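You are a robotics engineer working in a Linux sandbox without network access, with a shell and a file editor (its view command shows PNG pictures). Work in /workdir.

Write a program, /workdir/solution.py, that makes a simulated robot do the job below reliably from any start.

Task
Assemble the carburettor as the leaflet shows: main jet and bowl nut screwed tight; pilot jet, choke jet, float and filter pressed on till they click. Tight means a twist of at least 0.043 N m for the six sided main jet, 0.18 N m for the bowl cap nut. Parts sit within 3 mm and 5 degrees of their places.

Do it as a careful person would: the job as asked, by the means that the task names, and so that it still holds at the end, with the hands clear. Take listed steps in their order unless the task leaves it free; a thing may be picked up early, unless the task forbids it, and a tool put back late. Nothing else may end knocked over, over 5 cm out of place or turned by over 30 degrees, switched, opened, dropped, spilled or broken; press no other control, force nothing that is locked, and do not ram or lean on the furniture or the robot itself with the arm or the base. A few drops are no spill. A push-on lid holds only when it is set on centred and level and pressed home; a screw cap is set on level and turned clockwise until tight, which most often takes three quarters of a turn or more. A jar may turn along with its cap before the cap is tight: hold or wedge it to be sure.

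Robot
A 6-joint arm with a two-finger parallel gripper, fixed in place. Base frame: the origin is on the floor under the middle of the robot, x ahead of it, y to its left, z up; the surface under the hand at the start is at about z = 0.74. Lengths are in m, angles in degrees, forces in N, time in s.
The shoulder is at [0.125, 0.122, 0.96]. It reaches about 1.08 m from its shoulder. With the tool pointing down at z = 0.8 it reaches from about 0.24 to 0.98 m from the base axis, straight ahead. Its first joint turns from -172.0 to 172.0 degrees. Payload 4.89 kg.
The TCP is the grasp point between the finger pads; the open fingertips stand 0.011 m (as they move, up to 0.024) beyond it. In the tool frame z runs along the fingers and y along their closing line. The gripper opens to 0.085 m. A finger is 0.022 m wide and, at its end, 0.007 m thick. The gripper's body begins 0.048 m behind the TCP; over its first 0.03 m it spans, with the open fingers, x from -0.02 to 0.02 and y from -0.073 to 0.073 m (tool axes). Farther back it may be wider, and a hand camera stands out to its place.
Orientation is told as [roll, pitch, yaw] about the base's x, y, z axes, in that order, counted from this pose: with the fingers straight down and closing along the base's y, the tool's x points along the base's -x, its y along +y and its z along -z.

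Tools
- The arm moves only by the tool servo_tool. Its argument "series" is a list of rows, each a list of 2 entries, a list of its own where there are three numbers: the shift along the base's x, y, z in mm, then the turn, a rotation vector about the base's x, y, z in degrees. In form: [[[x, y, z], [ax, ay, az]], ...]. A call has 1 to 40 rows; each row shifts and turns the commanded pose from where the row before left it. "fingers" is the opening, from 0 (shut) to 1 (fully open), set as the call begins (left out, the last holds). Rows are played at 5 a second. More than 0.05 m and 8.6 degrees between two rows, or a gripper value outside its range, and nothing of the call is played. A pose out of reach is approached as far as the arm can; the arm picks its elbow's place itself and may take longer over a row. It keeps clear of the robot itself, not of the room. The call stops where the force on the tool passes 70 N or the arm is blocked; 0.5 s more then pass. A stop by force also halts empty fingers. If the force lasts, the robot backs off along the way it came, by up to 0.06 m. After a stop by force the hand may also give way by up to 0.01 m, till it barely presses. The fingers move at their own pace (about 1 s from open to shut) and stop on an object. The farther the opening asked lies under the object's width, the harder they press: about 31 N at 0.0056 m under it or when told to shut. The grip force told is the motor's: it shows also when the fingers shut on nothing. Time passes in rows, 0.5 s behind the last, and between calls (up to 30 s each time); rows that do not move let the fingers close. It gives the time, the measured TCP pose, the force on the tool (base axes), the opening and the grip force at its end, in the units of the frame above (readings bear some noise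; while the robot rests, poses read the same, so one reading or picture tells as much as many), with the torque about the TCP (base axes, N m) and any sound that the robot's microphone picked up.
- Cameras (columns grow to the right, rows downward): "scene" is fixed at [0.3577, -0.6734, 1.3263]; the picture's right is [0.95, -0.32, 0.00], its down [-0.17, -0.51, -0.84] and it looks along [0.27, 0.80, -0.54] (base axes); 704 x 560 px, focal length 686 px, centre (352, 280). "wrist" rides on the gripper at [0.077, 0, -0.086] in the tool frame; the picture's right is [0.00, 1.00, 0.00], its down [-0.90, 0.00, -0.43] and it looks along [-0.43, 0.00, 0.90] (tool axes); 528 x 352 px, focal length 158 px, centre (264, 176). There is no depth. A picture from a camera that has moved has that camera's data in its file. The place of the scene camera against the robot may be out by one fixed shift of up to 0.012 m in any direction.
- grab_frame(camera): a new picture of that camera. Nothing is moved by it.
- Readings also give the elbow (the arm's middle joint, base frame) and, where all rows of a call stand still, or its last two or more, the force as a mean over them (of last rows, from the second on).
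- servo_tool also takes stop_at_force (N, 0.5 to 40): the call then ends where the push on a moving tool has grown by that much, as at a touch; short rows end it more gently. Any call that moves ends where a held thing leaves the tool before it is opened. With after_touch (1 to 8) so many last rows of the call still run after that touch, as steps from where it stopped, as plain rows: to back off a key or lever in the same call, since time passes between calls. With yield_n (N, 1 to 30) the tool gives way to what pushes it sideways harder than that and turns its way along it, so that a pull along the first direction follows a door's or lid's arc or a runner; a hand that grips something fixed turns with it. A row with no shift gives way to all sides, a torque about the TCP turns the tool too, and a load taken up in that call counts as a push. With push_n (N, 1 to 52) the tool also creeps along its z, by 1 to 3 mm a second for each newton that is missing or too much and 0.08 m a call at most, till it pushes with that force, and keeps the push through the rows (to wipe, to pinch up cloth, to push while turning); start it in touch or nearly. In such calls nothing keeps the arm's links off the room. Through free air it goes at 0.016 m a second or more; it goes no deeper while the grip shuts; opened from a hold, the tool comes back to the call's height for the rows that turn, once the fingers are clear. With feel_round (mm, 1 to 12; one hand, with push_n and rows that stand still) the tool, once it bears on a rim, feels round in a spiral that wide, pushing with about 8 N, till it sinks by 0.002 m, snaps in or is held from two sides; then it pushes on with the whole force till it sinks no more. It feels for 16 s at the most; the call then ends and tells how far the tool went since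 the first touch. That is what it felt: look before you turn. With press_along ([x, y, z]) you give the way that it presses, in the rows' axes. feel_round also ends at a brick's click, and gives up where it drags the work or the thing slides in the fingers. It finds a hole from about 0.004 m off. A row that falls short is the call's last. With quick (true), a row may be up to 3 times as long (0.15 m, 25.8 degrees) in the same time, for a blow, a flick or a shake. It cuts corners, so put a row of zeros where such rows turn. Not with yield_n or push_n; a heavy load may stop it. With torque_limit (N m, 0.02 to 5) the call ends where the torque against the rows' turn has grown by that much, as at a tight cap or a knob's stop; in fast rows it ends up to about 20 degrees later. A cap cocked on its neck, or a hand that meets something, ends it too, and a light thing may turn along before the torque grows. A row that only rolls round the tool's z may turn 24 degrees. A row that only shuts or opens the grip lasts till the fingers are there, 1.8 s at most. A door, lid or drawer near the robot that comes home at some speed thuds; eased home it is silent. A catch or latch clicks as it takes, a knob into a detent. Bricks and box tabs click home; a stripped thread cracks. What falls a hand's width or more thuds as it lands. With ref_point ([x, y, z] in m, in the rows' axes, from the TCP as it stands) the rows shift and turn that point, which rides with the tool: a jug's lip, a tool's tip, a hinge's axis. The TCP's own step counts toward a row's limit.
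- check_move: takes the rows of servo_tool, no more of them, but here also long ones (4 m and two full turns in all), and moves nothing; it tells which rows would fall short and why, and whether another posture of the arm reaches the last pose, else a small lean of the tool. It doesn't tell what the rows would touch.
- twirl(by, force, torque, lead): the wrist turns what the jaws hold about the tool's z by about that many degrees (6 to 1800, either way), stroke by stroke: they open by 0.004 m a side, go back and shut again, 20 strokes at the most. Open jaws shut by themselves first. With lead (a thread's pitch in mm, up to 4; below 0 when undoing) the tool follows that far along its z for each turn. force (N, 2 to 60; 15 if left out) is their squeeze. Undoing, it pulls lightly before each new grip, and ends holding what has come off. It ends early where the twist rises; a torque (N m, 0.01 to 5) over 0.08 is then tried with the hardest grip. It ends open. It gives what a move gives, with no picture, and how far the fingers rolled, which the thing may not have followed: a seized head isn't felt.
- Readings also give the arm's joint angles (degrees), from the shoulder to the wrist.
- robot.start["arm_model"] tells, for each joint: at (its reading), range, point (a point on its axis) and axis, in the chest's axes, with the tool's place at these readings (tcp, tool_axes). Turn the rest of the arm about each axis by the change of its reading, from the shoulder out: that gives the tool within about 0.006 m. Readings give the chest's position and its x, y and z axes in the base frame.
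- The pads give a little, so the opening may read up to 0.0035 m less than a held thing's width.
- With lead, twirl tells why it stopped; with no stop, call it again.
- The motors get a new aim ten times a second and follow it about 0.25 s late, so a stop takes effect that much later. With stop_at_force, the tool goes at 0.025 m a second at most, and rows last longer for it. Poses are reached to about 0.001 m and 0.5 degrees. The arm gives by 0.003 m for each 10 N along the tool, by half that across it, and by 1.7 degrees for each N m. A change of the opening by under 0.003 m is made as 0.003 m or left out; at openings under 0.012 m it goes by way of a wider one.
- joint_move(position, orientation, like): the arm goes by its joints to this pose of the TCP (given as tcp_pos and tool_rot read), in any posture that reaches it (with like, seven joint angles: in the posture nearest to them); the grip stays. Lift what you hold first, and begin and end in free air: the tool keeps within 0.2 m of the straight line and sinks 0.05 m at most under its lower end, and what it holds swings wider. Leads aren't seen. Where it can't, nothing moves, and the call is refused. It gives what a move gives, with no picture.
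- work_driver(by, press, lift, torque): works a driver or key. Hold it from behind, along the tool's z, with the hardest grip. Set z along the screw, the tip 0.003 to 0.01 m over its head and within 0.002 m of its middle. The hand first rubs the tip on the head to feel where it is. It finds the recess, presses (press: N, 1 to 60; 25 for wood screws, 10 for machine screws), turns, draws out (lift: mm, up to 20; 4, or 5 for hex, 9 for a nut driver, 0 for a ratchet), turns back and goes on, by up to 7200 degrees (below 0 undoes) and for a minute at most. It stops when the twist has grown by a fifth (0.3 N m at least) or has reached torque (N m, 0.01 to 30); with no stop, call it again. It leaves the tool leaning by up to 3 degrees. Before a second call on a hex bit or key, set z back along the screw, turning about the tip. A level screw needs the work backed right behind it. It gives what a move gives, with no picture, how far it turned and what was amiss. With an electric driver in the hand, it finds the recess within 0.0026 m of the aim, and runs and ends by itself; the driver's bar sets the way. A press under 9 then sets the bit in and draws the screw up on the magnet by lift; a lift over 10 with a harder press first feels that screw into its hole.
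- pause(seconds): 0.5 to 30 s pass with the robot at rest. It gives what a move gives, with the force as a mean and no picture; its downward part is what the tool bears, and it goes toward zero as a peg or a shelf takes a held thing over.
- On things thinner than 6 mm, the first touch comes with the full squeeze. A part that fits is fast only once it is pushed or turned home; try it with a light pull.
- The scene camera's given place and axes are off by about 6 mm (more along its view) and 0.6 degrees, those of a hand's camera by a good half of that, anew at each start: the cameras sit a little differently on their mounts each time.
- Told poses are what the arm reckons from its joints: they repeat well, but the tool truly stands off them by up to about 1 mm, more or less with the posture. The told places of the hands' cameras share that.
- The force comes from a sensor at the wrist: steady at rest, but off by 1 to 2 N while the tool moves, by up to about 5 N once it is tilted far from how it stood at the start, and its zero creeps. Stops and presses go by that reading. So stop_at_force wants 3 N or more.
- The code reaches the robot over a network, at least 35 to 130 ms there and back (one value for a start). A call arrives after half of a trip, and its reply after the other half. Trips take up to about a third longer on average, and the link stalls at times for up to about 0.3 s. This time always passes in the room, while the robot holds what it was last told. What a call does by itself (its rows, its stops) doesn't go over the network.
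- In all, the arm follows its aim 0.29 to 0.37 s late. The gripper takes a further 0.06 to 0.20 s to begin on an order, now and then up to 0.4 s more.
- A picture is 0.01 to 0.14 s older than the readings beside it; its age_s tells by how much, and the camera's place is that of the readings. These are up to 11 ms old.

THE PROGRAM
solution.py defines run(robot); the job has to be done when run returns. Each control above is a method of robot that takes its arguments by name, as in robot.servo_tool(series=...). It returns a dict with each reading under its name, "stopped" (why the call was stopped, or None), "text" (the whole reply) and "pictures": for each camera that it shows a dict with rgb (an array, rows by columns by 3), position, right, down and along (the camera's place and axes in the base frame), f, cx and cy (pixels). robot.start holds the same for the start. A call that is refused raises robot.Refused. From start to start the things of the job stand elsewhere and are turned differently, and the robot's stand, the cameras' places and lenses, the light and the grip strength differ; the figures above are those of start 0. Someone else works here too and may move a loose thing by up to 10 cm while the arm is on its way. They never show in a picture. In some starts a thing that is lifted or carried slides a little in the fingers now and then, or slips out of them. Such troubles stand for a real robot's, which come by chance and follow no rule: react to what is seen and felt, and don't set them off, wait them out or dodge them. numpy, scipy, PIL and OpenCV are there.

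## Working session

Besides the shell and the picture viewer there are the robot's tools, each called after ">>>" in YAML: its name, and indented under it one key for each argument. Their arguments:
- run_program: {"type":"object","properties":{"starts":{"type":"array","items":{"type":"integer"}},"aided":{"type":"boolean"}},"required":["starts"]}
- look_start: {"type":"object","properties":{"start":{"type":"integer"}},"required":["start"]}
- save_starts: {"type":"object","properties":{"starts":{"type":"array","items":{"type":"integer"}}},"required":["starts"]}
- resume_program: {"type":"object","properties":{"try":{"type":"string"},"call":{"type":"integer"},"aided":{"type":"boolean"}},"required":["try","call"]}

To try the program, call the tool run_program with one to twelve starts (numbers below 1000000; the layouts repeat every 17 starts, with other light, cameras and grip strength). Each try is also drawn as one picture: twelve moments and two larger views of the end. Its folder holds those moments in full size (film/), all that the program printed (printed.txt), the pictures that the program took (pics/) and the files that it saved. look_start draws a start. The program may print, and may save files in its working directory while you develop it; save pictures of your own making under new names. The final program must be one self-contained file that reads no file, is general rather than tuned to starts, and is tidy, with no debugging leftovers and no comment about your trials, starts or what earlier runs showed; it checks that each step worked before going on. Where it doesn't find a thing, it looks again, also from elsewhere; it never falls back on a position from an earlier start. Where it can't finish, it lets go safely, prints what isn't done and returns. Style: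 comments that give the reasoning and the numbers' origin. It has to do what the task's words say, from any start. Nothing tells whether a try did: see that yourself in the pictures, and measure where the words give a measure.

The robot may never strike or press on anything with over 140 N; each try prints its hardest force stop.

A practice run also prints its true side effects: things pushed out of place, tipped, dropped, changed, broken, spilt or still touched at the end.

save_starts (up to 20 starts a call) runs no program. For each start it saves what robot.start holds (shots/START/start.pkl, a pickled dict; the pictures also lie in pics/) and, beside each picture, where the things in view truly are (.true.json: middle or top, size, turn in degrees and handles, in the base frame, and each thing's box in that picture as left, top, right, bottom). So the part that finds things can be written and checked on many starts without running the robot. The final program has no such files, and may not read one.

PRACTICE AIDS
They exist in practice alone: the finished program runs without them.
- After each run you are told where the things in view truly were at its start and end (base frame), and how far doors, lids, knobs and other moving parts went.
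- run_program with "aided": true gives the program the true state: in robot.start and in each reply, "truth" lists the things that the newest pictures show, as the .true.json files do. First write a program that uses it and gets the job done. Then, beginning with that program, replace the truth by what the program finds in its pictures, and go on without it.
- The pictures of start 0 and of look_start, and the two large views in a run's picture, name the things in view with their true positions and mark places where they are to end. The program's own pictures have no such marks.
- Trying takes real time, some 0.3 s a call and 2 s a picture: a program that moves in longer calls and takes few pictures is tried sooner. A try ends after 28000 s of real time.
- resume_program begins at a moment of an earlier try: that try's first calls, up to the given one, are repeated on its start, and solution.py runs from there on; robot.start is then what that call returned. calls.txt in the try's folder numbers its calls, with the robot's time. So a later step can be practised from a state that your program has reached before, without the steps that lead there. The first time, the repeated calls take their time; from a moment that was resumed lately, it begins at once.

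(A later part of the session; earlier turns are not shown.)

```bash
cd /workdir && cat src/f_find.py src/g_world.py
```

```text
# ---------------------------------------------------------------------------
# Finding things.
# ---------------------------------------------------------------------------

# In the leaflet's order.
PARTS = ('choke jet', 'pilot jet', 'needle', 'tube', 'main jet', 'float', 'gasket', 'bowl', 'washer', 'nut', 'filter')


def underside(name, pose):
    return apply(pose, SHAPES[name].corners)[:, 2].min()


def resting(name, x=0.0, y=0.0):
    """The thing turned about x and y, with its middle over the origin and its lowest point at z = 0."""
    T = turn(x=x, y=y)
    return shift(*-apply(T, SHAPES[name].middle)[:2], -underside(name, T)) @ T


# The ways that a thing can rest, the usual one first: (turn about x, turn about y, the yaw after
# which it looks the same again, 0 for a round thing). A lying part has its x up.
LYING, UPRIGHT, ON_HEAD = (0, -90, 360), (0, 0, 0), (180, 0, 0)
RESTS = {name: [(resting(name, x, y), period) for x, y, period in ways] for name, ways in {
    'body': [(0, 0, 360)], 'jet block': [(0, 0, 180)], 'ribbed board': [(0, 0, 180)], 'peg block': [(0, 0, 90)],
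    'fuse block': [(0, 0, 180)], 'gasket': [(0, 0, 180)], 'washer': [UPRIGHT],
    'choke jet': [LYING, UPRIGHT, ON_HEAD], 'pilot jet': [LYING, UPRIGHT, ON_HEAD],
    'main jet': [LYING, (0, 0, 60), (180, 0, 60)], 'filter': [LYING, UPRIGHT],
    'needle': [UPRIGHT, LYING, ON_HEAD], 'tube': [UPRIGHT, (0, -85.4, 360), ON_HEAD],
    'float': [(0, 0, 360), (90, 0, 360), (180, 0, 360), (0, 90, 360), (0, -90, 360)],
    'bowl': [(0, 0, 180), (90, 0, 360), (0, 90, 360), (180, 0, 180)],
    'nut': [(0, 0, 60), LYING, (180, 0, 60)]}.items()}

# The steps in which a part that isn't round looks the same when turned about its axis.
SAME_AFTER = {'main jet': 60, 'nut': 60, 'float': 360, 'gasket': 180, 'bowl': 180}

# The colour that gives a thing away, the radius of that blot, and its height over the table.
BLOTS = {'body': ('red', 55, 6), 'jet block': ('wood', 55, 10), 'ribbed board': ('wood', 30, 10),
         'peg block': ('wood', 25, 10), 'fuse block': ('pine', 55, 16), 'choke jet': ('green', 6, 5),
         'pilot jet': ('brass', 6, 4), 'main jet': ('brass', 6, 5), 'filter': ('cream', 13, 11),
         'needle': ('steel', 4, 10), 'tube': ('brass', 8, 16), 'float': ('black', 20, 10),
         'gasket': ('orange', 45, 15), 'bowl': ('grey', 32, 20), 'washer': ('red', 14, 18), 'nut': ('brass', 13, 12)}
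SET_OUT_AT = {'gasket': [14], 'washer': [17]}


def inside(outline, points):
    """How far the points lie within an outline that is given by its half planes."""
    return -(points[:, :2] @ outline[:, :2].T + outline[:, 2]).max(1)


def plan_of(views, colour, points, others, bench=None):
    """How much of a colour the views show at these points. Where they disagree, it counts less."""
    values, weights = [], []
    for view in views:
        clear = np.ones_like(view.open)
        for shape, pose in others:
            local = apply(inv(view.pose) @ pose, shape.corners)
            local[:, 2] = np.maximum(local[:, 2], 5)
            for (own, _), span in zip(shape.solids, shape.spans):
                # A part with a strong colour still shows where it lies on the red plate or a board.
                if own == colour or own not in ('red', 'wood') or colour in ('steel', 'grey', 'black'):
                    fill(clear, view.pixels(local[span]), 0)
        weight = view.lookup(cv2.erode(clear, np.ones((5, 5))), points) / view.grain(points) ** 2
        value = view.lookup(view.colours[colour], points) / 255
        if bench is not None:
            table, outline = bench
            behind = view.eye + (points - view.eye) * (view.eye[2] - table) / (view.eye[2] - points[:, 2:])
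            weight *= inside(outline, behind) > 5
        values.append(value)
        weights.append(weight)
    values, weights = np.array(values), np.array(weights)
    share = weights / np.maximum(weights.sum(0), 1e-9)
    mean = (share * values).sum(0)
    doubt = np.sqrt((share * (values - mean) ** 2).sum(0))
    return np.maximum(mean - 0.4 * doubt, 0) * (1 - 0.5 * share.max(0) ** 3)


def find_bench(views, body):
    """The bench's height and the half planes of its outline: the rectangle round the largest blue area."""
    x, y = np.mgrid[-400:400:4, -600:600:4]
    points = apply(body, np.c_[x.ravel(), y.ravel(), np.zeros(x.size)])
    blue = plan_of(views, 'bench', points, [(SHAPES['body'], body)]).reshape(x.shape) > 0.45
    labels, _ = ndimage.label(ndimage.binary_opening(blue, iterations=2))
    largest = labels.ravel() == 1 + np.bincount(labels.ravel())[1:].argmax()
    corners = cv2.boxPoints(cv2.minAreaRect(points[largest, :2].astype(np.float32)))
    return body[2, 3], ConvexHull(corners).equations


def blots(views, name, centre, reach, others, bench, count):
    """The places within reach of the centre (which lies on the table) where the thing's colour stands out."""
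    colour, radius, height = BLOTS[name]
    step = max(radius / 4, 1.5)
    n = int(reach / step) + 8
    grid = np.dstack([*np.mgrid[-n:n + 1, -n:n + 1] * step, np.full((2 * n + 1,) * 2, height)])
    points = centre + grid.reshape(-1, 3)
    wanted = norm(grid[..., :2]).ravel() < reach + 2 * radius
    if bench is not None:
        wanted &= inside(bench[1], points) > 0
    for shape, pose in others:
        if shape is SHAPES['leaflet']:
            x, y, _ = apply(inv(pose), points).T
            wanted &= (x < -4) | (np.abs(y) > 225)
    plan = np.zeros(grid.shape[:2])
    plan.flat[wanted] = plan_of(views, colour, points[wanted], others, bench)
    size = radius / step
    merit = cv2.GaussianBlur(plan, (0, 0), 0.55 * size) - cv2.GaussianBlur(plan, (0, 0), 1.5 * size)
    if bench is None:
        # The floor and the furniture have all kinds of colours, but no bench round them.
        blue = plan_of(views, 'bench', points, others).reshape(plan.shape)
        merit *= ramp(cv2.GaussianBlur(blue, (0, 0), 1.5 * size), 0.03, 0.2)
    merit *= (merit == ndimage.maximum_filter(merit, int(3 * size) + 1)) & (norm(grid[..., :2]) < reach)
    order = np.argsort(-merit.ravel())[:count]
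    return points[order[merit.flat[order] > max(0.004, 0.15 * merit.max())]]


def best_views(views, point, others, count=4):
    """The views that show this point, the sharpest first."""
    views = sorted((view for view in views if view.sees(point)), key=lambda view: view.grain(point))
    return [view for view in views if not hidden(point[None], view.eye, others)[0]][:count]


def levels(name, point, table, others, margin):
    """The heights on which a thing within a margin of this point may rest: the table, the red
    plate, boards and their ribs."""
    tops = [(table, -np.inf)]
    for shape, pose in others if name in PARTS else ():
        local = apply(inv(pose), point)[:2]
        for colour, corners in shape.solids if shape is not SHAPES['washer'] else ():
            beyond = np.maximum(corners.min(0)[:2] - local, local - corners.max(0)[:2]).max()
            if colour in ('red', 'wood') and beyond < margin:
                tops.append((table + corners[:, 2].max(), beyond))
    lowest = max(top for top, beyond in tops if beyond < -margin)
    # The gasket and the washer are set out on ribs, which may not be known yet.
    return {top for top, _ in tops if top >= lowest} | {table + h for h in SET_OUT_AT.get(name, ())}


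def find(views, name, centre, reach, others=(), bench=None, count=6, rests=None):
    """Candidates for a thing, [(likeness, pose), ...], the likeliest first."""
    shape, table, found = SHAPES[name], centre[2], []
    for blot in blots(views, name, centre, reach, others, bench, count):
        for level in levels(name, blot, table, others, 0.4 * shape.radius + 5):
            near = best_views(views, np.r_[blot[:2], max(blot[2], level + 4)], others)
            for rest, period in RESTS[name][:rests] if near else ():
                poses = [shift(*blot[:2], level) @ turn(z=yaw) @ rest for yaw in np.arange(0, max(period, 1), 15)]
                patches = [Patch(view, shape, poses[0], 0.8 * shape.radius, others) for view in near[:2]]
                matches = [max((p.match(pose) for p in patches), key=lambda m: m[0] * m[1]) for pose in poses]
                scores = np.array([score * shown for score, shown, _ in matches])
                # The outline tells a hexagon's yaw badly, so its edges are tried from every start.
                peak = (scores >= np.roll(scores, 1)) & (scores >= np.roll(scores, -1)) | (period == 60)
                slack = round(np.clip(0.2 * shape.radius / near[0].grain(blot), 2, 6))
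                for k in np.argsort(-scores * peak)[:min(peak.sum(), 3)]:
                    pose = refine(near, shape, matches[k][2], (4, 4, 0, 0, 0, 10), (slack, 2, 1, 0), others)
                    if level in levels(name, apply(pose, shape.middle), table, others, 0.3 * shape.radius + 1):
                        found.append((likeness(near, shape, pose, others) or 0.0, pose))
    return sorted(found, key=lambda f: -f[0])


def polish(views, name, score, pose, others):
    """Tries the fit from a few other yaws: a frame's inner and outer edges can trap it."""
    shape, found = SHAPES[name], [(score, pose)]
    middle = apply(pose, shape.middle)
    for yaw in (-9, -6, -3, 0, 3, 6, 9) if name in SAME_AFTER or abs(pose[2, 2]) < 0.5 else ():
        start = shift(*middle) @ turn(z=yaw) @ shift(*-middle) @ pose
        start = Patch(views[0], shape, start, 6, others).match(start)[2]
        start = refine(views, shape, start, (3, 3, 0, 0, 0, 4), (2, 1, 0, 0), others)
        found.append((likeness(views, shape, start, others) or 0.0, start))
    return max(found, key=lambda f: f[0])


def leaning(views, name, pose, table, others):
    """The best fit with the height and lean set free, as (likeness, pose): a fallen part may lean on something."""
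    shape, found = SHAPES[name], [(0.0, pose)]
    ray = views[0].eye - apply(pose, shape.middle)
    for height in (0, -4, 4):
        start = shift(*ray * height / ray[2]) @ pose
        start = refine(views, shape, start, (4, 4, 4, 12, 12, 8), (3, 2, 2, 1, 0, 0), others)
        skin = apply(start, SKINS[name])
        gap = min(other.distances(apply(inv(T), skin)).min() for other, T in others)
        if abs(gap) < 2 and skin[:, 2].min() > table - 2:
            found.append((likeness(views, shape, start, others) or 0.0, start))
    return max(found, key=lambda f: f[0])


def find_leaflets(views, body):
    """Poses of the leaflets behind the body: a 420 mm lower edge, with white behind it and bench before it."""
    step = 3.0
    x, y = np.mgrid[-40:360:step, -1000:600:step]
    points = apply(body, np.c_[x.ravel(), y.ravel(), np.zeros(x.size)])
    white, bench = (plan_of(views, c, points, [(SHAPES['body'], body)]) for c in ('white', 'bench'))
    plan = (white - bench).reshape(x.shape).astype(np.float32)
    dx, dy = np.mgrid[-105:106:step, -240:241:step]
    scores, yaws = [], np.arange(-20.0, 21.0)
    for yaw in yaws:
        u, v = np.tensordot(turn(z=-yaw)[:2, :2], [dx, dy], 1)
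        sheet = (u > 0) & (u < 12) & (np.abs(v) < 210)
        around = (u > -12) & (u < 12) & ~sheet
        scores.append(cv2.filter2D(plan, -1, (sheet / sheet.sum() - around / around.sum()).astype(np.float32)))
    scores, found = np.array(scores), []
    while scores.max() > 0.8:
        k, i, j = np.unravel_index(scores.argmax(), scores.shape)
        found.append(body @ shift(x[i, j], y[i, j]) @ turn(z=yaws[k]))
        scores[:, np.abs(y - y[i, j]) < 420] = 0
    return found


# ---------------------------------------------------------------------------
# Looking round and getting about.
# ---------------------------------------------------------------------------

TABLE = 740.0      # as told; measured anew from the body
CONVINCING = 0.36  # a thing that is there has a likeness of 0.4 to 0.8, anything else under 0.3
CLEAR = 40.0       # the hand passes over all loose things, of which the tallest is the tube (32 mm)
BOARDS = ('fuse block', 'jet block', 'peg block', 'ribbed board')
ALIKE = ('pilot jet', 'main jet')


def aimed(target, yaw, lean, distance):
    """The tool pose whose camera has the target in the middle of its picture, from this distance."""
    camera, along = np.array([77.0, 0, -86]), np.array([-0.43, 0, 0.9])
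    return shift(*target) @ turn(z=yaw) @ turn(y=lean) @ DOWN @ shift(*-camera - distance * along)


class World:
    """Where the things are believed to be, and the looks and moves that keep that up to date."""

    def __init__(self, arm):
        self.arm, self.camera = arm, Camera()
        self.table, self.bench = TABLE, None
        self.poses = {}
        self.fitted = set()
        self.leads, self.misses = {}, []

    @property
    def body(self):
        return self.poses['body']

    def others(self, *without):
        return [(SHAPES[name], pose) for name, pose in self.poses.items() if name not in without]

    def room(self, *without):
        return Room(self.arm, self.table, {name: T for name, T in self.poses.items() if name not in without})

    def foot(self, name, pose=None):
        """The point of the table under a thing's middle."""
        return np.r_[apply(self.poses[name] if pose is None else pose, SHAPES[name].middle)[:2], self.table]

    def free_spots(self, name, near):
        """Points of the bench round the body with room for a part, the roomiest and nearest first."""
        x, y = np.mgrid[-200:61:20, -320:321:20]
        spots = apply(self.body, np.c_[x.ravel(), y.ravel(), np.zeros(x.size)])
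        clutter = np.vstack([apply(T, SKINS[n])[:, :2] for n, T in self.poses.items() if n != name])
        gap = np.minimum(cKDTree(clutter).query(spots[:, :2])[0], inside(self.bench[1], spots) - 25)
        gap -= SHAPES[name].radius
        merit, found = np.minimum(gap, 50) - 0.04 * norm(spots - near), []
        for k in np.argsort(-merit):
            if gap[k] > 8 and all(norm(spots[k] - spot) > 45 for spot in found):
                found.append(spots[k])
        return found[:6]

    def look(self):
        picture = self.arm.robot.grab_frame(camera='wrist')['pictures']['wrist']
        return View(picture, self.camera, (self.arm.pose, self.arm.width))

    def travel(self, goal, load=None):
        """Up, across and down to the goal, no higher than it takes to keep 8 mm from everything.

        Nearer than that, the hand goes slowly and stops at a touch.
        """
        arm, room = self.arm, Room(self.arm, self.table + CLEAR - 12, self.poses)
        opening = arm.opening, arm.width
        above = next((T for T in (raised(goal, z) for z in range(0, 200, 8)) if room(T, opening, load) >= 8), goal)
        middle = shift(*(arm.aim[:3, 3] + goal[:3, 3]) / 2) @ turn(z=heading(goal[:3, 3])) @ DOWN
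        for stops in ((arm.aim, above), (arm.aim, middle, above)):
            for height in self.table + np.array([0, 60, 90, 130, 170, 220, 280, 340]):
                way = [raised(T, max(height - T[2, 3], 0)) for T in stops]
                poses = way[:1] + [T for A, B in zip(way, way[1:]) for T in arm.between(A, B, 15)]
                if all(room(T, opening, load) >= 8 for T in poses[::-1]):
                    # The arm lags behind its aim, so it rests for two rows at each corner, lest that be cut.
                    corners = [T for T in way if min(norm((T - U)[:3, 3]) for U in (arm.aim, above)) > 1]
                    if (arm.move(*[T for T in corners for _ in range(3)], above, rest=2)
                            or above[2, 3] > goal[2, 3] and arm.lower(goal[2, 3], 6, 5)):
                        raise Trouble('the hand met something on its way')
                    return
        raise Trouble('there is no free way for the hand')

    def look_from(self, poses):
        """Pictures from those of the poses that leave room, raised if need be."""
        views, room = [], self.room()
        self.arm.opening = FULL_OPENING
        for pose in poses:
            for T in (raised(pose, height) for height in (0, 30, 70)):
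                if room(T, FULL_OPENING) >= 10:
                    self.travel(T)
                    views.append(self.look())
                    break
        return views

    def find_body(self):
        """Finds the body, the leaflets, and how the wrist camera truly sits."""
        def best(view, centre, reach):
            # The body looks much the same from behind, but it is set up to face the robot.
            found = [(score, T) for score, T in find([view], 'body', centre, reach) if T[:2, 0] @ T[:2, 3] > 0]
            return found[0][1] if found and found[0][0] > 0.25 else None

        def overview(T):
            # At 320 mm the fingertips pass over the leaflets, which are 265 mm tall.
            high = raised(self.arm.aim, max(self.table + 320 - self.arm.aim[2, 3], 0))
            self.arm.move(high, T @ shift(z=320) @ DOWN, rest=2)
            return self.look()

        def guesses():
            yield best(View(self.arm.robot.start['pictures']['scene'], Camera()), np.array([600, 0, TABLE]), 700)
            for swing in (0, -40, 40, -80, 80):
                place = turn(z=swing) @ shift(620, 0, TABLE)
                yield best(overview(place), place[:3, 3], 350)

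        for guess in guesses():
            view = None if guess is None else overview(guess)
            body = view and best(view, guess[:3, 3], 80)
            if body is not None:
                self.poses = {'body': body}
                self.find_leaflets([view])
                # Views that differ in yaw and lean tell the camera's place apart from the body's.
                views = self.look_from(body @ aimed((0, 0, 85), yaw, lean, 190) for yaw, lean in
                                       ((-90, 0), (-60, -25), (0, 20), (0, -20), (60, -25), (90, 0)))
                body = refine(views, SHAPES['body'], body, (4, 4, 1, 0, 0, 2), (10, 6, 3, 2, 1), calibrate=True)
                body = refine(views, SHAPES['body'], body, (2, 2, 2, 0, 0, 1), (1, 0, 0, 0), calibrate=True)
                if len(views) > 3 and likeness(views, SHAPES['body'], body) > CONVINCING:
                    self.poses['body'], self.table = body, body[2, 3]
                    return [view] + views
                self.camera.correction = np.eye(4)
        raise Trouble('the carburettor body was not found')

    def find_leaflets(self, views):
        poses = sorted(find_leaflets(views, self.body), key=lambda T: norm((T - self.body)[:3, 3]))
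        self.poses.update(zip(('leaflet', 'other leaflet'), poses))

    def sweep(self, yaw=0):
        """Pictures of the whole bench from about 240 mm up: 1.5 mm a pixel, which shows the needle."""
        front = [shift(-100, y, 165) @ turn(z=yaw) for y in (300, 100, -100, -300)]
        back = [shift(60, y, 160) @ turn(y=-15) @ turn(z=yaw) for y in (-300, -100, 100, 300)]
        return self.look_from(self.body @ T @ DOWN for T in front + back)

    def survey(self):
        """Finds all things, the large ones first, as they hide and mimic the small ones."""
        close = self.find_body()
        wide = self.sweep()
        self.find_leaflets(wide + close[:1])
        self.bench = find_bench(wide + close[:1], self.body)
        self.take_stock(wide + close, ('fuse block', 'jet block', 'bowl', 'peg block', 'gasket', 'ribbed board',
                                       'float', 'filter', 'washer', 'nut', 'choke jet', 'tube', *ALIKE, 'needle'), 1)
        missing = [name for name in PARTS if name not in self.poses]
        if missing:
            self.take_stock(self.sweep(70), missing)
        # The jet block's rib hardly shows, but the washer lies on it.
        if 'jet block' in self.poses and 'washer' in self.poses:
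            if apply(inv(self.poses['jet block']), self.foot('washer'))[0] < 0:
                self.poses['jet block'] = self.poses['jet block'] @ turn(z=180)

    def take_stock(self, views, names, rests=None, centre=None, reach=480):
        """Looks for these things in the views. Notes the likeliest pose of each, and other leads."""
        centre = self.body[:3, 3] if centre is None else centre
        alike = {}
        for name in names:
            # The gasket lies over its board without hiding it, and tells where that is.
            under_gasket = name == 'ribbed board' and 'gasket' in self.poses
            others = self.others(*names[names.index(name):], *alike, *['gasket'] * under_gasket)
            found = find(views, name, centre, reach, others, self.bench, 10, rests)
            if under_gasket:
                pose = raised(self.poses['gasket'], -14)
                found.insert(0, (likeness(best_views(views, pose[:3, 3], others), SHAPES[name], pose) or 0, pose))
            self.leads[name] = []
            for score, pose in found:
                point = self.foot(name, pose)
                if score > 0.28 and all(norm(point - lead) > 10 for lead in self.leads[name]):
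                    self.leads[name].append(point)
            found = [candidate for candidate in found if candidate[0] > CONVINCING]
            if name in ALIKE and set(ALIKE) <= set(names):
                alike[name] = found
                if len(alike) == 2:
                    self.share_out(alike)
                    alike = {}
            elif found:
                self.poses[name] = found[0][1]

    def share_out(self, found):
        """The two brass jets look alike: each gets the place that suits the pair best."""
        (one, ones), (other, others) = found.items()
        pairs = [(a + b, A, B) for a, A in ones + [(0, None)] for b, B in others + [(0, None)]
                 if A is None or B is None or norm(self.foot(one, A) - self.foot(other, B)) > 8]
        _, A, B = max(pairs, key=lambda pair: pair[0])
        self.poses.update({name: T for name, T in ((one, A), (other, B)) if T is not None})

    def look_at(self, target, distances, clear=lambda eye: True):
        """Two pictures of a point, from as near as there is room and from different sides."""
        room, views = self.room(), []
        for _ in range(2):
            swing, roll = self.arm.posture(self.arm.aim)[:2]
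            rolls = sorted(range(-150, 151, 30), key=lambda r: abs(r - np.clip(roll, -100, 100)))
            for T in (aimed(target, swing - r, lean, distance)
                      for distance in distances for lean in (0, -15, 15) for r in rolls):
                eye = apply(T, (77, 0, -86))
                if (all(norm(eye - view.eye) > 0.5 * distances[0] for view in views)
                        and room.from_above(T, FULL_OPENING, 10) >= 10 and clear(eye)):
                    views += self.look_from([T])
                    break
        return views

    def look_closely(self, point, name, distances=(150, 185, 230, 290)):
        """Pictures of the place on the table where a thing is thought to be, unhidden if that can be."""
        target, others = point + (0, 0, BLOTS[name][2]), self.others(name)
        rim = target + rod(min(SHAPES[name].radius, 20), 0, 0, sides=6)[:6]
        for share in (0.1, 0.6, 1.1):
            views = self.look_at(target, distances, lambda eye: hidden(rim, eye, others).mean() < share)
            if views:
                break
        return views

    def recognise(self, name, point):
        """Looks closely whether the part is at this place. Returns the views if it is."""
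        views = self.look_closely(point, name)
        reach = SHAPES[name].radius + 12
        rivals = [n for n in ALIKE if n != name and n not in self.fitted] if name in ALIKE else []
        rivals_here = [n for n in rivals if n in self.poses and norm(self.foot(n) - point) < 7]
        others = self.others(name, *rivals_here)
        found = find(views, name, point, reach, others, self.bench, 3) if views else []
        log('  see', name, [round(float(f[0]), 2) for f in found[:4]])  # DEV
        score, pose = polish(views, name, *found[0], others) if found else (0, None)
        for _, start in found[:3] if score < 0.7 else ():
            free_score, free = leaning(views, name, start, self.table, others)
            askew = max(norm(free[:3, 2] - start[:3, 2]) / 0.12, abs(underside(name, free) - underside(name, start)) / 2)
            if askew > 1 and free_score > max(score + 0.06, 0.45):
                log('  leaning', score, free_score, free)  # DEV
                score, pose = free_score, free
        if score < CONVINCING:
            return None
        for rival in rivals:
            better = find(views, rival, self.foot(name, pose), 6, self.others(name, rival), self.bench, 1)
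            log('  rival', [round(float(f[0]), 2) for f in better[:2]])  # DEV
            if better and better[0][0] > score + 0.02:
                self.poses[rival] = better[0][1]
                return None
        self.poses[name] = pose
        return views

    def locate(self, name, last_seen=None):
        """Finds a part for grasping: where it was, else round there, else anywhere on the bench."""
        if last_seen is None and name in self.poses:
            last_seen = self.foot(name)
        for stage in range(6):
            if stage in (1, 2) and last_seen is not None:
                views = self.look_closely(last_seen, name, (220, 290) if stage == 1 else (290, 350))
                self.take_stock(views, [name], None, last_seen, 130 * stage)
            elif stage > 2:
                self.take_stock(self.sweep(70 * (stage - 4)), [name])
            leads = [self.foot(name)] if name in self.poses else []
            leads += [p for p in self.leads.pop(name, [])[:3] if all(norm(p - lead) > 10 for lead in leads)]
            for point in leads:
                self.poses.pop(name, None)
                # Where the fingers have twice shut on nothing, something else looks like it.
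                if sum(norm(point - miss) < 5 for miss in self.misses) < 2:
                    views = self.recognise(name, point)
                    if views:
                        self.check_neighbours(views, name)
                        return views
        raise Trouble('it was not found on the bench')

    def check_neighbours(self, views, name):
        """Someone may have moved a thing: those that these views show to be gone are looked for anew."""
        for other in [n for n in self.poses if n in PARTS + BOARDS and n != name and n not in self.fitted]:
            shape, pose, point = SHAPES[other], self.poses[other], self.foot(other)
            near = [view for view in best_views(views, point + (0, 0, 10), self.others(other))
                    if view.lookup(view.open, apply(pose, shape.corners)).all()]
            if near and norm(point - self.foot(name)) < 220:
                if (likeness(near, shape, pose, self.others(other)) or 1) < 0.12:
                    log('  gone?', other)  # DEV
                    self.take_stock(views + self.look_closely(point, other, (250, 320)), [other], None, point, 130)
```

```bash
cd /workdir && cat src/h_plan.py src/j_dev.py
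```

```text
# ---------------------------------------------------------------------------
# How each part is held and where it goes.
# ---------------------------------------------------------------------------

def grasps(width, z, x=0.0, tilt=0.0, along=0.0, spin=0.0):
    """A grasp with the camera on either side, as (tool pose in the part's frame, width).

    The fingers close along the part's y, after a spin about its axis. They come from its top,
    or tilted from there toward its x. The point `along` mm from the middle of the pads' tip
    edge is at (x, z) of the part.
    """
    G = turn(z=spin) @ shift(x, 0, z) @ turn(y=tilt) @ shift(-along, 0, fingertip(width)) @ DOWN
    return [(G, width), (G @ turn(z=180), width)]


def lying_grasps(width, z, depth):
    """Grasps of a lying part round the point z of its axis, reaching `depth` below the axis.

    They take it in the corner of the pads, with the hand tilted, so that the same tilt the
    other way stands it upright.
    """
    found = []
    for tilt in (45, 38, 52, 32, 62):
        slope = np.tan(np.radians(tilt))
        found += grasps(width, z + np.clip(depth * (slope - 1 / slope) / 2, -4, 4), -depth, tilt, -11)
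    return found


def flat_grasps(width, spin=0):
    """Grasps of a thin, flat part by its edge.

    The pads' tips are bevelled by 2 mm, so upright they have to reach under the part. Where it lies
    flat on something, only their corners get hold of it.
    """
    return (grasps(width, -3, spin=spin) + grasps(width, 0, tilt=45, along=11, spin=spin)
            + grasps(width, 0, tilt=32, along=11, spin=spin))


def pinches(name, pose):
    """Grasps from all sides that only serve to lay a part elsewhere, as (drawback, grasp, width).

    Pinched askew, the part turns in the fingers, so grasps square to it have the least drawback.
    """
    skin = apply(pose, SKINS[name])
    middle, low = apply(pose, SHAPES[name].middle), skin[:, 2].min()
    lying = abs(pose[2, 2]) < 0.5
    axis = heading(pose[:3, 2] if lying else pose[:3, 0])
    for yaw in range(0, 360, 15):
        frame = shift(*middle[:2], low) @ turn(z=axis + yaw)
        x, y, z = apply(inv(frame), skin).T
        askew = abs(wrap(yaw, 90)) / 45 + 0.3 * (abs(wrap(yaw, 180)) > 45) if lying or name in SAME_AFTER else 0
        for along in np.array([0, -0.5, 0.5, -1, 1]) * (7 + 0.3 * x.max()):
            covered = y[np.abs(x - along) < 11]
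            width, tips = np.ptp(covered), 0.6 + 0.2 * max(z.max() - 10, 0)
            for tilt in (0, -25, 25, -45, 45) if width < FULL_OPENING - 10 else ():
                lowest = tips + 11 * abs(np.sin(np.radians(tilt)))
                G = inv(pose) @ frame @ shift(along, covered.min() + width / 2, lowest) @ grasps(width, 0, tilt=tilt)[0][0]
                if not tilt or along * tilt <= 0 and abs(along) > 3:
                    yield askew + 0.06 * abs(along) + 0.01 * abs(tilt), G, width


class Fit(NamedTuple):
    """A part's place in the body's frame and how to get it there. Heights count from the seat."""
    seat: np.ndarray  # its pose when it's home
    turn: int         # the step in which it may be turned about its axis there (360: one way only)
    entry: float      # from this height on it can touch the body
    inside: float     # at this height it's surely past the rim
    release: float    # the hand takes it at least this deep
    push: float       # the force that takes it past the rim (N)
    grasps: list


FITS = {
    'choke jet': Fit(shift(-21, -13, 84.5), 15, 8.5, 4.8, 3.2, 10, lying_grasps(9.8, 15, 4.4) + grasps(9.8, 11)),
    'pilot jet': Fit(shift(-21, 13, 84.5), 15, 8.2, 4.8, 3.2, 10, lying_grasps(7.8, 15, 3.4) + grasps(7.8, 11)),
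    'needle': Fit(shift(16, 0, 83.3), 15, 8.7, 6.2, 4.7, 3.5,
                  grasps(5, 10, along=-5) + grasps(5, 10, along=-7.5) + lying_grasps(5, 12.5, 2.1)),
    'tube': Fit(shift(0, 0, 92.4), 15, 25.6, 14, 10, 3.5, grasps(11, 23.5) + lying_grasps(11, 29, 5)),
    'main jet': Fit(shift(0, 0, 120.1), 15, 4.7, 4.2, 2.6, 5, lying_grasps(10.3, 9.5, 4) + grasps(9, 5, spin=90)),
    'float': Fit(shift(6.9, 0, 88.2) @ turn(z=-90), 360, 6, 2.4, 0, 6, grasps(46, 4, 1, spin=90)),
    'gasket': Fit(shift(0, 0, 80) @ turn(z=90), 180, 4, 3.2, 1, 3, flat_grasps(68) + flat_grasps(60.2, 90)),
    'bowl': Fit(shift(0, 0, 81.5) @ turn(z=90), 180, 52, 7, 0, 8,
                grasps(58.2, 12, spin=90) + grasps(66.4, 12) + grasps(58.2, 20, spin=90) + grasps(66.4, 20)),
    'washer': Fit(shift(0, 0, 112.5), 15, 21, 4.9, 3.2, 3.5, flat_grasps(24.2)),
    'nut': Fit(shift(0, 0, 114), 15, 19, 13, 0, 6, grasps(22, 6, spin=90) + grasps(22, 12, spin=90)
               + grasps(25.4, 17, -9, 45, -11) + grasps(25.4, 6, -9, 135, 11)),
    'filter': Fit(shift(26.1, -50.5, 73.8), 15, 11.7, 5, 0, 10, lying_grasps(22, 29, 9.5) + grasps(22, 25)),
}
# Width across the flats, height of the fingertips over the part's lower end, how much higher it stands
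# when it's put on, the squeeze (N), the twist (N m: 1.4 times the least that is asked) and the pitch.
THREADS = {'main jet': (9, 6.3, 2.4, 20, 0.06, 0.8), 'nut': (22, 6, 3.8, 25, 0.25, 1.0)}


def turns(step):
    return [turn(z=angle) for angle in range(0, 360, step)]


def usable(T, slant=0.2):
    """The fingers close about level, and the hand leans less than the 63 degrees at which it meets the table."""
    return abs(T[2, 1]) < slant and -T[2, 2] > 0.45


def ways_to_pick(name, pose, G, width, room):
    """[(room, part pose, opening), ...] for a grasp, the best first. The poses differ by the part's symmetry."""
    ways = []
    for P in (pose @ S for S in turns(SAME_AFTER.get(name, 15))):
        T = P @ G
        # A part that isn't round has to be taken as it leans.
        if usable(T, 0.45 if name in SAME_AFTER else 0.2):
            for spare in (10, 6):
                # The fingers want 1.5 mm beside the part, which counts as room too.
                least = min(room.from_above(T, (width, width + spare), 0.5, underside(name, pose)), spare / 2 - 0.5)
                ways.append((least - 0.003 * abs(room.arm.posture(T)[1]), P, width + spare))
                if least > 2.5:
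                    break
    return sorted(ways, key=lambda way: -way[0])


def ways_to_fit(name, body, G, width, room):
    """[(room, seat pose, height over the seat at which to let go), ...] for a grasp, the best first."""
    fit, ways = FITS[name], []
    for S in (body @ fit.seat @ S for S in turns(fit.turn)):
        T = S @ G
        if usable(T):
            for height in sorted({0, fit.release / 2, fit.release}):
                least = min(room.from_above(raised(T, height), (width, width + 5), -1), 4)
                ways.append((least - 0.004 * abs(room.arm.posture(T)[1]) - 0.3 * height / fit.inside, S, height))
                if least > 1.5 or least < -8:
                    break
    return sorted(ways, key=lambda way: -way[0])


class Planner:
    """Chooses among a part's grasps by the room that the hand has where it lies and at its seat."""

    EASY = 1.0   # mm of room that are worth no detour

    def __init__(self, name, body, room):
        self.name, self.body, self.room = name, body, room
        self.fittings = {}

    def own_picks(self, pose):
        return [(min(least, 2.5), G, width, P, opening) for G, width in FITS[self.name].grasps
                for least, P, opening in ways_to_pick(self.name, pose, G, width, self.room)[:1] if least > 0]

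    def picks(self, pose):
        """The best few ways to pick the part up, each as (grasp, width, part pose, opening)."""
        ways = self.own_picks(pose)
        for drawback, G, width in pinches(self.name, pose) if self.name not in ('gasket', 'washer') else ():
            for spare in (10, 6, 4):
                least = min(self.room.from_above(pose @ G, (width, width + spare), -0.5, underside(self.name, pose)),
                            spare / 2 - 0.5)
                if least > -0.5:
                    ways.append((min(least, 2.6) - drawback, G, width, pose, width + spare))
        return [way[1:] for way in sorted(ways, key=lambda way: -way[0])[:10]]

    def direct(self, pose):
        """(room, grasp's number, pick, seat, height to let go) for the best way from the pose to the seat, or None."""
        plans = []
        for k, (G, width) in enumerate(FITS[self.name].grasps):
            picks = ways_to_pick(self.name, pose, G, width, self.room)
            if picks and picks[0][0] > 0:
                if k not in self.fittings:
                    self.fittings[k] = ways_to_fit(self.name, self.body, G, width, self.room)
                for room, seat, height in self.fittings[k][:1]:
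                    # At the seat all is known to half a millimetre, and a graze only ends the push early.
                    if room > -1.5:
                        plans.append((min(picks[0][0], room + 3), k, (G, width, *picks[0][1:]), seat, height))
            if plans and plans[-1][0] > 1.9:
                break
        return max(plans, key=lambda plan: plan[0] - 0.05 * plan[1], default=None)


DEV = {}  # DEV
TRUE_NAMES = {'needle': 'float needle', 'tube': 'emulsion tube', 'gasket': 'bowl gasket', 'bowl': 'drilled float bowl', 'washer': 'fibre washer', 'main jet': 'six sided main jet', 'float': 'twin float', 'nut': 'bowl cap nut', 'filter': 'fuel filter'}  # DEV
def _show(a):  # DEV
    if isinstance(a, np.ndarray) and a.shape == (4, 4): return '<%s|%s>' % (_show(a[:3, 3]), _show(rotvec(a)))  # DEV
    if isinstance(a, np.ndarray): return ','.join('%.1f' % x for x in a.ravel())  # DEV
    if isinstance(a, (float, np.floating)): return '%.2f' % a  # DEV
    if isinstance(a, str) and a.startswith('stopped in'): return a.split(':')[1][:22]  # DEV
    return str(a)  # DEV
def log(*a):  # DEV
    if 'job' in DEV: open('log.txt', 'a').write('%4.0f p%d ' % (DEV['job'].arm.reply['time'], DEV.get('pics', 0)) + ' '.join(map(_show, a)) + '\n')  # DEV
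def _told(self, name, pose=None):  # DEV
    pose = self.poses[name] if pose is None else pose  # DEV
    tr = DEV.get('truth') or []  # DEV
    for t in tr['things'] if isinstance(tr, dict) else tr:  # DEV
        if t['name'] == TRUE_NAMES.get(name, name): return 'TRUE ' + _show(np.array(t['centre']) * 1000 - apply(pose, SHAPES[name].middle)) + ' tilt %s' % t['tilt']  # DEV
    return ''  # DEV
World.told = _told  # DEV
def _look(self):  # DEV
    import pickle  # DEV
    r = self.arm.robot.grab_frame(camera='wrist'); DEV['truth'] = r.get('truth'); DEV['pics'] = DEV.get('pics', 0) + 1  # DEV
    job = DEV['job']; p = dict(r['pictures']['wrist']); p['rgb'] = cv2.imencode('.png', np.asarray(p['rgb']))[1]  # DEV
    pickle.dump(dict(time=self.arm.reply['time'], pic=p, hand=(self.arm.pose, self.arm.width), held=job.held, poses=self.poses, fitted=self.fitted, corr=self.camera.correction, bench=self.bench, truth=r.get('truth')), open('looks.pkl', 'ab'))  # DEV
    return View(r['pictures']['wrist'], self.camera, (self.arm.pose, self.arm.width))  # DEV
World.look = _look  # DEV
_run = run  # DEV
def run(robot):  # DEV
    if robot.start['time'] < 1: return _run(robot)  # DEV
    import pickle  # DEV
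    name = open('/workdir/dev/resume.txt').read().split()[0]  # DEV
    robot.start['arm_model'] = pickle.load(open('/workdir/shots/%d/start.pkl' % (int(name.split('start')[1]) % 17), 'rb'))['arm_model']  # DEV
    f, L = open('/workdir/runs/%s/looks.pkl' % name, 'rb'), []  # DEV
    try:  # DEV
        while True: L.append(pickle.load(f))  # DEV
    except EOFError: pass  # DEV
    if 'time' not in L[0]:  # DEV
        for d, t in zip(L, [float(l.split()[1]) for l in open('/workdir/runs/%s/calls.txt' % name) if 'grab_frame' in l]): d['time'] = t  # DEV
    d = ([d for d in L if d['time'] <= robot.start['time'] + 0.5] or L[:1])[-1]  # DEV
    def survey(w):  # DEV
        w.poses, w.fitted, w.camera.correction, w.bench, w.table = d['poses'], d['fitted'], d['corr'], d['bench'], d['bench'][0]  # DEV
        w.arm.opening = w.arm.width  # DEV
        if 'experiment' in globals(): experiment(DEV['job'])  # DEV
    World.survey = survey  # DEV
    _install = Job.install  # DEV
    Job.install = lambda job, n: None if n in job.world.fitted else _install(job, n)  # DEV
    _run(robot)  # DEV
def say(job, *a):  # DEV
    r = job.arm.reply; print(' '.join(map(_show, a)), 'w%.1f g%.0f F%s' % (job.arm.width, r['grasp_force'], _show(job.arm.force)), _show(r['stopped'] or ''), r.get('heard') or '')  # DEV
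def true_of(job, name):  # DEV
    job.world.look(); tr = DEV.get('truth') or []  # DEV
    return next((t for t in (tr['things'] if isinstance(tr, dict) else tr) if t['name'] == TRUE_NAMES.get(name, name)), None)  # DEV
```

```bash
cd /workdir && cat src/i_job.py
```

```text
# ---------------------------------------------------------------------------
# The job.
# ---------------------------------------------------------------------------

TOUCH = 4.0    # N; the least push that stands clear of the force sensor's errors

# First opening beyond the part's width, step (mm) and the squeeze that is enough (N): the gasket is
# a frail frame, and a hard squeeze flips the washer on edge.
LIGHT_GRIPS = {'gasket': (0.5, 0.25, 1.5), 'washer': (-1.5, 0.7, 6)}

SLIM = ('choke jet', 'pilot jet', 'needle', 'tube', 'filter')

# Offsets (mm) at which a part is offered to its seat, till it goes in.
# They lie along and across the pads; a part can slide along them, but not across.
OFFSETS = sorted(((u, v) for u in np.arange(-3, 3.1) for v in (-1, 0, 1)), key=lambda o: o[0] ** 2 + 3 * o[1] ** 2)[:11]


class Job:
    def __init__(self, robot):
        self.arm = Arm(robot)
        self.world = World(self.arm)
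        self.held = None       # (name, tool pose in the part's frame, width)
        self.last_seen = None  # where the part in work left the fingers
        self.views = None      # pictures that have just shown where it is
        self.seated = None     # its seat, once it is let go there
        self.homes = {}        # where the thin parts were set out
        self.clicks = 0        # how many were heard before it was put in

    # -- Handling ------------------------------------------------------------

    def carry(self, goal):
        name, G, _ = self.held
        self.world.travel(goal, apply(inv(G), SHAPES[name].corners))
        self.check_grip()

    def check_grip(self):
        if self.arm.reply['grasp_force'] < 0.6 or self.arm.width < self.held[2] - 3:
            raise Slipped('it slipped out of the fingers')

    def close_on(self, name, width):
        """Shuts the fingers: hard on what bears it, step by step on the two thin parts."""
        arm = self.arm
        if name not in LIGHT_GRIPS:
            arm.grip(0)
        else:
            # The squeeze grows by 6 N a millimetre. The fingers ignore steps under 3 mm,
            # so each trial begins from a wider opening.
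            first, step, force = LIGHT_GRIPS[name]
            for opening in np.arange(width + first, width - 5, -step):
                arm.grip(width + 6)
                if arm.grip(opening)['grasp_force'] >= force:
                    break
        log('grip', name, arm.width, arm.reply['grasp_force'])  # DEV

    def pick(self, name, views, G, width, pose, opening, square=True):
        """With `square`, the part has to be as wide in the fingers as the grasp says."""
        arm, world, shape = self.arm, self.world, SHAPES[name]
        arm.opening = opening
        world.travel(raised(pose @ G, CLEAR))
        # A last look, as someone may have moved the part meanwhile.
        view, others = world.look(), world.others(name)
        score = likeness([view], shape, pose, others)
        log('last look', name, score, world.told(name))  # DEV
        if score is not None and score < 0.15:
            raise Trouble('it was moved')
        pose = refine(views + [view], shape, pose, (1, 1, 0, 0, 0, 2), (1, 0, 0), others)
        T = pose @ G
        # Where the pads come within 2 mm of what the part lies on, they feel for it: that tells
        # the part's height better than the pictures do.
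        spare = apply(T, box(*hand_boxes(opening)[0, :6]))[:, 2].min() - underside(name, pose)
        feel = -1 < spare < 2
        arm.settle(raised(T, CLEAR))
        if not arm.lower(T[2, 3] + 6, TOUCH, 5):
            arm.settle(raised(T, 6))
            touched = arm.lower(T[2, 3] - feel * (spare + 3), TOUCH, 1.5)
            if feel and touched and abs(arm.pose[2, 3] - T[2, 3] + spare) < 2:
                log('felt', arm.pose[2, 3] - T[2, 3] + spare)  # DEV
                pose = raised(pose, arm.pose[2, 3] - T[2, 3] + spare)
        log('at part', inv(G) @ inv(pose) @ arm.pose, arm.reply['stopped'])  # DEV
        if arm.pose[2, 3] - T[2, 3] > 2:
            raise Trouble('the fingers met something above it')
        self.close_on(name, width)
        if arm.reply['grasp_force'] < 1.5 or arm.width < 3 or square and abs(arm.width - width) > 1 + 0.12 * width:
            world.misses.append(world.foot(name))
            arm.grip(opening)
            raise Trouble('the fingers did not close on it')
        # The fingers centre and square the part, but leave it where it was along the pads.
        slide = (inv(arm.pose) @ pose @ G)[:3, 3]
        self.held = name, G @ shift(-slide[0], 0, -slide[2]), arm.width
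        del world.poses[name]
        arm.aim = arm.pose
        arm.move(raised(arm.aim, 20), step=8)
        self.check_grip()
        world.look(); log('lifted', world.told(name, arm.pose @ inv(self.held[1])))  # DEV

    def let_go(self, spare):
        self.arm.grip(min(self.held[2] + spare, FULL_OPENING))
        self.held = None
        self.arm.move(raised(self.arm.aim, 25), step=10)

    def lay_down(self, pose):
        name, G, _ = self.held
        T = pose @ G
        self.carry(raised(T, CLEAR))
        self.arm.lower(T[2, 3] + 8, TOUCH, 5) or self.arm.lower(T[2, 3] - 4, 3, 1.5)
        log('laid', name, self.arm.pose[2, 3] - T[2, 3])  # DEV
        self.let_go(8)
        self.world.poses[name] = pose

    def places(self, name, G, width, near):
        """Poses on free bench in which a part that is held so can be laid, the roomiest first."""
        room = self.world.room(name)
        # The thin parts are best laid back on their ribs.
        if name in self.homes:
            yield from (way[1] for way in ways_to_pick(name, self.homes[name], G, width, room)[:1] if way[0] > 1)
        for spot in self.world.free_spots(name, near):
            for rest, period in RESTS[name]:
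                for yaw in range(0, max(period, 1), 30):
                    ways = ways_to_pick(name, shift(*spot) @ turn(z=yaw) @ rest, G, width, room)
                    if ways and ways[0][0] > 2.5:
                        yield ways[0][1]

    def detour(self, planner, pose, plan):
        """A way to pick the part up, and a place to lay it from which it is easier to take."""
        ways = []
        for pick in planner.picks(pose):
            for place in islice(self.places(planner.name, *pick[:2], pose[:3, 3]), 24):
                better = planner.direct(place)
                if better and better[0] > (plan[0] + 0.7 if plan else 0):
                    return pick, place
                ways.append((pick, place))
        # It may take two moves: first to where more grasps have room, then upright.
        return max(ways[:24], key=lambda way: way[1][2, 2] + 0.1 * len(planner.own_picks(way[1]))) if ways and not plan else None

    def take(self, name):
        """Picks the part up so that it can go to its seat, laying it elsewhere first if need be.

        Returns the seat's pose in the body's frame, and the height over it at which to let go.
        """
        world = self.world
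        for _ in range(4):
            views = self.views or world.locate(name, self.last_seen)
            self.views, self.last_seen, pose = None, None, world.poses[name]
            if name in SET_OUT_AT and underside(name, pose) > world.table + SET_OUT_AT[name][0] - 2:
                self.homes.setdefault(name, pose)
            planner = Planner(name, world.body, world.room(name))
            plan = planner.direct(pose)
            log('plan', name, pose, plan and (round(plan[0], 1), plan[1]))  # DEV
            detour = self.detour(planner, pose, plan) if plan is None or plan[0] < Planner.EASY else None
            if detour:
                log('detour', detour[1])  # DEV
                self.pick(name, views, *detour[0], square=False)
                self.lay_down(detour[1])
                continue
            if plan is None:
                break
            _, _, pick, seat, height = plan
            self.pick(name, views, *pick)
            return inv(world.body) @ seat, height
        raise Trouble('the hand has no room to take it')

    # -- Fitting -------------------------------------------------------------

    def offer(self, name, seat, height):
        """Brings the held part into its seat, as deep as it goes under a light push."""
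        arm, world, fit = self.arm, self.world, FITS[name]
        G = self.held[1]
        self.carry(raised(world.body @ seat @ G, fit.entry + 6))
        # The arm's told poses are off by up to 1 mm, with its posture: so the body is seen anew from here.
        view, part = world.look(), arm.pose @ inv(G)
        body = refine([view], SHAPES['body'], world.body, (1, 1, 0.3, 0, 0, 0.2), (1, 0, 0),
                      world.others('body') + [(SHAPES[name], part)])
        seen = refine([view], SHAPES[name], part, (2, 0, 2, 0, 4, 0), (3, 2, 1, 0), world.others(), arm.pose)  # DEV
        log('hover', name, 'body', inv(world.body) @ body, 'hand', inv(arm.pose) @ seen @ inv(part) @ arm.pose, likeness([view], SHAPES[name], part, world.others()), likeness([view], SHAPES[name], seen, world.others()), world.told(name, part))  # DEV
        T, clear = body @ seat @ G, fit.entry + 3
        for u, v in OFFSETS:
            aside = np.cross(u * T[:3, 1], (0, 0, 1)) + v * T[:3, 1]
            arm.point(shift(*aside + (0, 0, clear)) @ T, inv(G)[:3, 3])
            log('aimed', inv(body @ seat) @ arm.pose @ inv(G))  # DEV
            arm.lower(T[2, 3] + height - 0.5, fit.push, 1.2)
            self.check_grip()
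            depth = arm.pose[2, 3] - T[2, 3]
            log('offer', name, u, v, inv(body @ seat) @ arm.pose @ inv(G), arm.force, arm.reply['stopped'])  # DEV
            # After a push on the rim, a slim part may have swung aside in the fingers and passed outside.
            if depth < fit.inside and ((u, v) == (0, 0) or name not in SLIM):
                return body @ seat
            # A part that has slid down in the fingers seems to stand too high, though it's in its seat.
            if name in SLIM + ('main jet', 'float') and depth < fit.entry + 3:
                if self.hemmed_in(body[:3, 0] if name == 'float' else T[:3, 1]):
                    return body @ seat
            if not fit.inside < depth < fit.entry + 3:
                break
            clear = max(clear, depth + 3)
            arm.move(raised(arm.aim, clear - depth), step=8)
        raise Trouble('it does not go into its place')

    def hemmed_in(self, way):
        """Whether the held part, lifted off what it stands on, meets a wall within 2.5 mm on both sides."""
        start = self.arm.aim
        lifted = raised(start, 1)
        self.arm.move(lifted)
        walled = all(self.arm.move(shift(*side * way) @ lifted, step=0.7, rest=2, stop_at_force=3) for side in (2.5, -2.5))
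        self.arm.move(lifted, *[start] * walled, rest=2)
        log('hemmed', walled)  # DEV
        return walled

    def push_till_click(self, lowest):
        """Pushes straight down, harder each time: a push fit takes 6 to 30 N."""
        for force in (18, 26, 34):
            if self.arm.clicks == self.clicks:
                self.arm.lower(lowest - force / 3 - 2, force, 1)
                log('push', force, self.arm.pose[2, 3] - lowest, self.arm.clicks - self.clicks)  # DEV
        if self.arm.clicks == self.clicks:
            raise Trouble('it did not click')

    def feel_top(self, name, seat):
        """Touches the part's top with the shut fingertips. Returns how much higher it stands than it should."""
        arm, room = self.arm, self.world.room(name)
        top = SHAPES[name].corners[:, 2].max()
        T = max((seat @ grasps(0, top, along=along, spin=spin)[0][0]
                 for along in (0, -5, 5) for spin in range(0, 360, 15)),
                key=lambda T: min(room.from_above(T, 0, -1), 2) - 0.1 * norm((T - seat)[:2, 3])
                - 0.003 * abs(arm.posture(T)[1] - arm.posture(arm.aim)[1]))
        self.world.travel(raised(T, 25))
        arm.grip(0)
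        arm.settle(raised(T, 8))
        arm.lower(T[2, 3] - 4, TOUCH, 1.5)
        log('feel', name, arm.pose[2, 3] - T[2, 3], arm.reply['stopped'])  # DEV
        return arm.pose[2, 3] - T[2, 3]

    def screw(self, name, seat):
        """Turns the part clockwise by its flats till the twist has twice in a row reached its mark."""
        arm, room = self.arm, self.world.room(name)
        flats, tips, start, squeeze, torque, lead = THREADS[name]
        if self.held is None:
            T = max((raised(seat @ S @ grasps(flats, tips, spin=90)[0][0], start) for S in turns(60)),
                    key=lambda T: min(room(T, flats + 8), 1) - 0.01 * abs(arm.posture(T)[1] + 30))
            arm.opening = flats + 8
            self.world.travel(raised(T, 20))
            arm.settle(raised(T, 10))
            if arm.lower(T[2, 3], TOUCH, 2):
                raise Trouble('the fingers do not fit round it')
        self.held, tight = None, 0
        # Both threads are about three turns long.
        for _ in range(5):
            reply = arm.read(arm.robot.twirl(by=480, force=squeeze, torque=torque, lead=lead))
            arm.aim, arm.opening = arm.pose, arm.width
            log('twirl', name, (inv(seat) @ arm.pose)[:3, 3] - (0, 0, fingertip(flats) + tips), reply.get('fingers rolled'), reply['stopped'])  # DEV
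            stopped = 'rose to the torque' in (reply['stopped'] or '')
            tight = tight + 1 if stopped and (tight == 0 or reply['fingers rolled'] < 30) else int(stopped)
            if tight == 2:
                break
        arm.move(raised(arm.aim, 25), step=10)
        if tight < 2:
            raise Trouble('it does not come tight')

    def inspect(self, name, seat):
        """Looks whether the part lies in its seat. If it lies askew, it is to be taken from there."""
        world, shape = self.world, SHAPES[name]
        world.poses[name] = seat
        views, others = world.look_at(apply(seat, shape.middle), (150, 185, 230)), world.others(name)
        del world.poses[name]
        poses = [refine(views, shape, raised(seat, z), (2, 2, 2, 4, 4, 3 * (name in SAME_AFTER)), (3, 2, 1, 0), others)
                 for z in (0, 2.5, 5)]
        score, pose = max(((likeness(views, shape, T, others) or 0, T) for T in poses), key=lambda f: f[0])
        off = norm(apply(pose, shape.corners) - apply(seat, shape.corners)).max()
        log('inspect', name, score, inv(seat) @ pose, off, world.told(name, seat))  # DEV
        if score < 0.25:
            raise Missing('it is not seen in its place')
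        if off > 2.3:
            world.poses[name], self.views = pose, views
            raise Missing('it lies askew')

    def secure(self, name, seat):
        """Presses or screws home a part that stands in its seat, and checks that it is there."""
        if name in ('gasket', 'bowl', 'washer'):
            return self.inspect(name, seat)
        if name in THREADS:
            self.screw(name, seat)
        off = self.feel_top(name, seat)
        if off < -2.5:
            raise Missing('it is not felt in its place')
        if name in ('choke jet', 'pilot jet'):
            self.push_till_click(self.arm.pose[2, 3] - off)
        elif off > 1.5:
            lowest = self.arm.pose[2, 3] - off
            self.arm.lower(lowest, 10, 1.2)
            raise Trouble(f'it stood {off:.1f} mm too high')
        self.arm.move(raised(self.arm.aim, 25), step=10)

    def install(self, name):
        if self.seated is None:
            seat, height = self.take(name)
            self.clicks = self.arm.clicks
            seat = self.offer(name, seat, height)
            # These two would tip under a fingertip, so they are pushed home in the grasp.
            if name in ('float', 'filter'):
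                self.push_till_click((seat @ self.held[1])[2, 3])
            # An upright hand stays round the nut, but lets it settle level on its thread.
            if name == 'nut' and self.held[1][2, 2] < -0.99:
                self.arm.grip(self.held[2] + 5)
            else:
                self.let_go(5)
            self.seated = seat
        if name not in ('float', 'filter'):
            self.secure(name, self.seated)
        log('done', name)  # DEV
        self.world.poses[name] = self.seated
        self.world.fitted.add(name)

    def recover(self, trouble):
        """Gets the hand empty and clear after a mishap."""
        arm = self.arm
        arm.aim = arm.pose
        if isinstance(trouble, Missing):
            self.seated, self.last_seen = None, self.world.body[:3, 3]
        if self.held and not isinstance(trouble, Slipped):
            try:
                name, G, width = self.held
                arm.move(raised(arm.aim, 20), step=8)
                self.lay_down(next(self.places(name, G, width, arm.pose[:3, 3])))
            except Slipped:
                pass
        if self.held:
            name, G, width = self.held
            self.last_seen = self.world.foot(name, arm.pose @ inv(G))
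            self.world.look(); log('SLIP', name, inv(self.world.body) @ arm.pose @ inv(G), self.world.told(name, arm.pose @ inv(G)))  # DEV
            self.held = None
        arm.move(raised(arm.aim, 30), step=10)

    def assemble(self):
        self.world.survey()
        log('survey', {n: self.world.foot(n)[:2].round().tolist() for n in self.world.poses})  # DEV
        for name in PARTS:
            self.views = self.last_seen = self.seated = None
            for attempt in range(7):
                try:
                    self.install(name)
                    break
                except Trouble as trouble:
                    print(f'{name}: {trouble}')
                    log('TROUBLE', name, trouble)  # DEV
                    self.recover(trouble)
                    if 'not found' in str(trouble):  # DEV
                        return  # DEV
            else:
                return


def run(robot):
    job = Job(robot)
    DEV['job'] = job  # DEV
    try:
        job.assemble()
    except Trouble as trouble:
        print(trouble)
    job.arm.move(raised(job.arm.aim, 80), step=20)
    left = [name for name in PARTS if name not in job.world.fitted]
    print('Not fitted: ' + ', '.join(left) if left else 'The carburettor is assembled.')
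```

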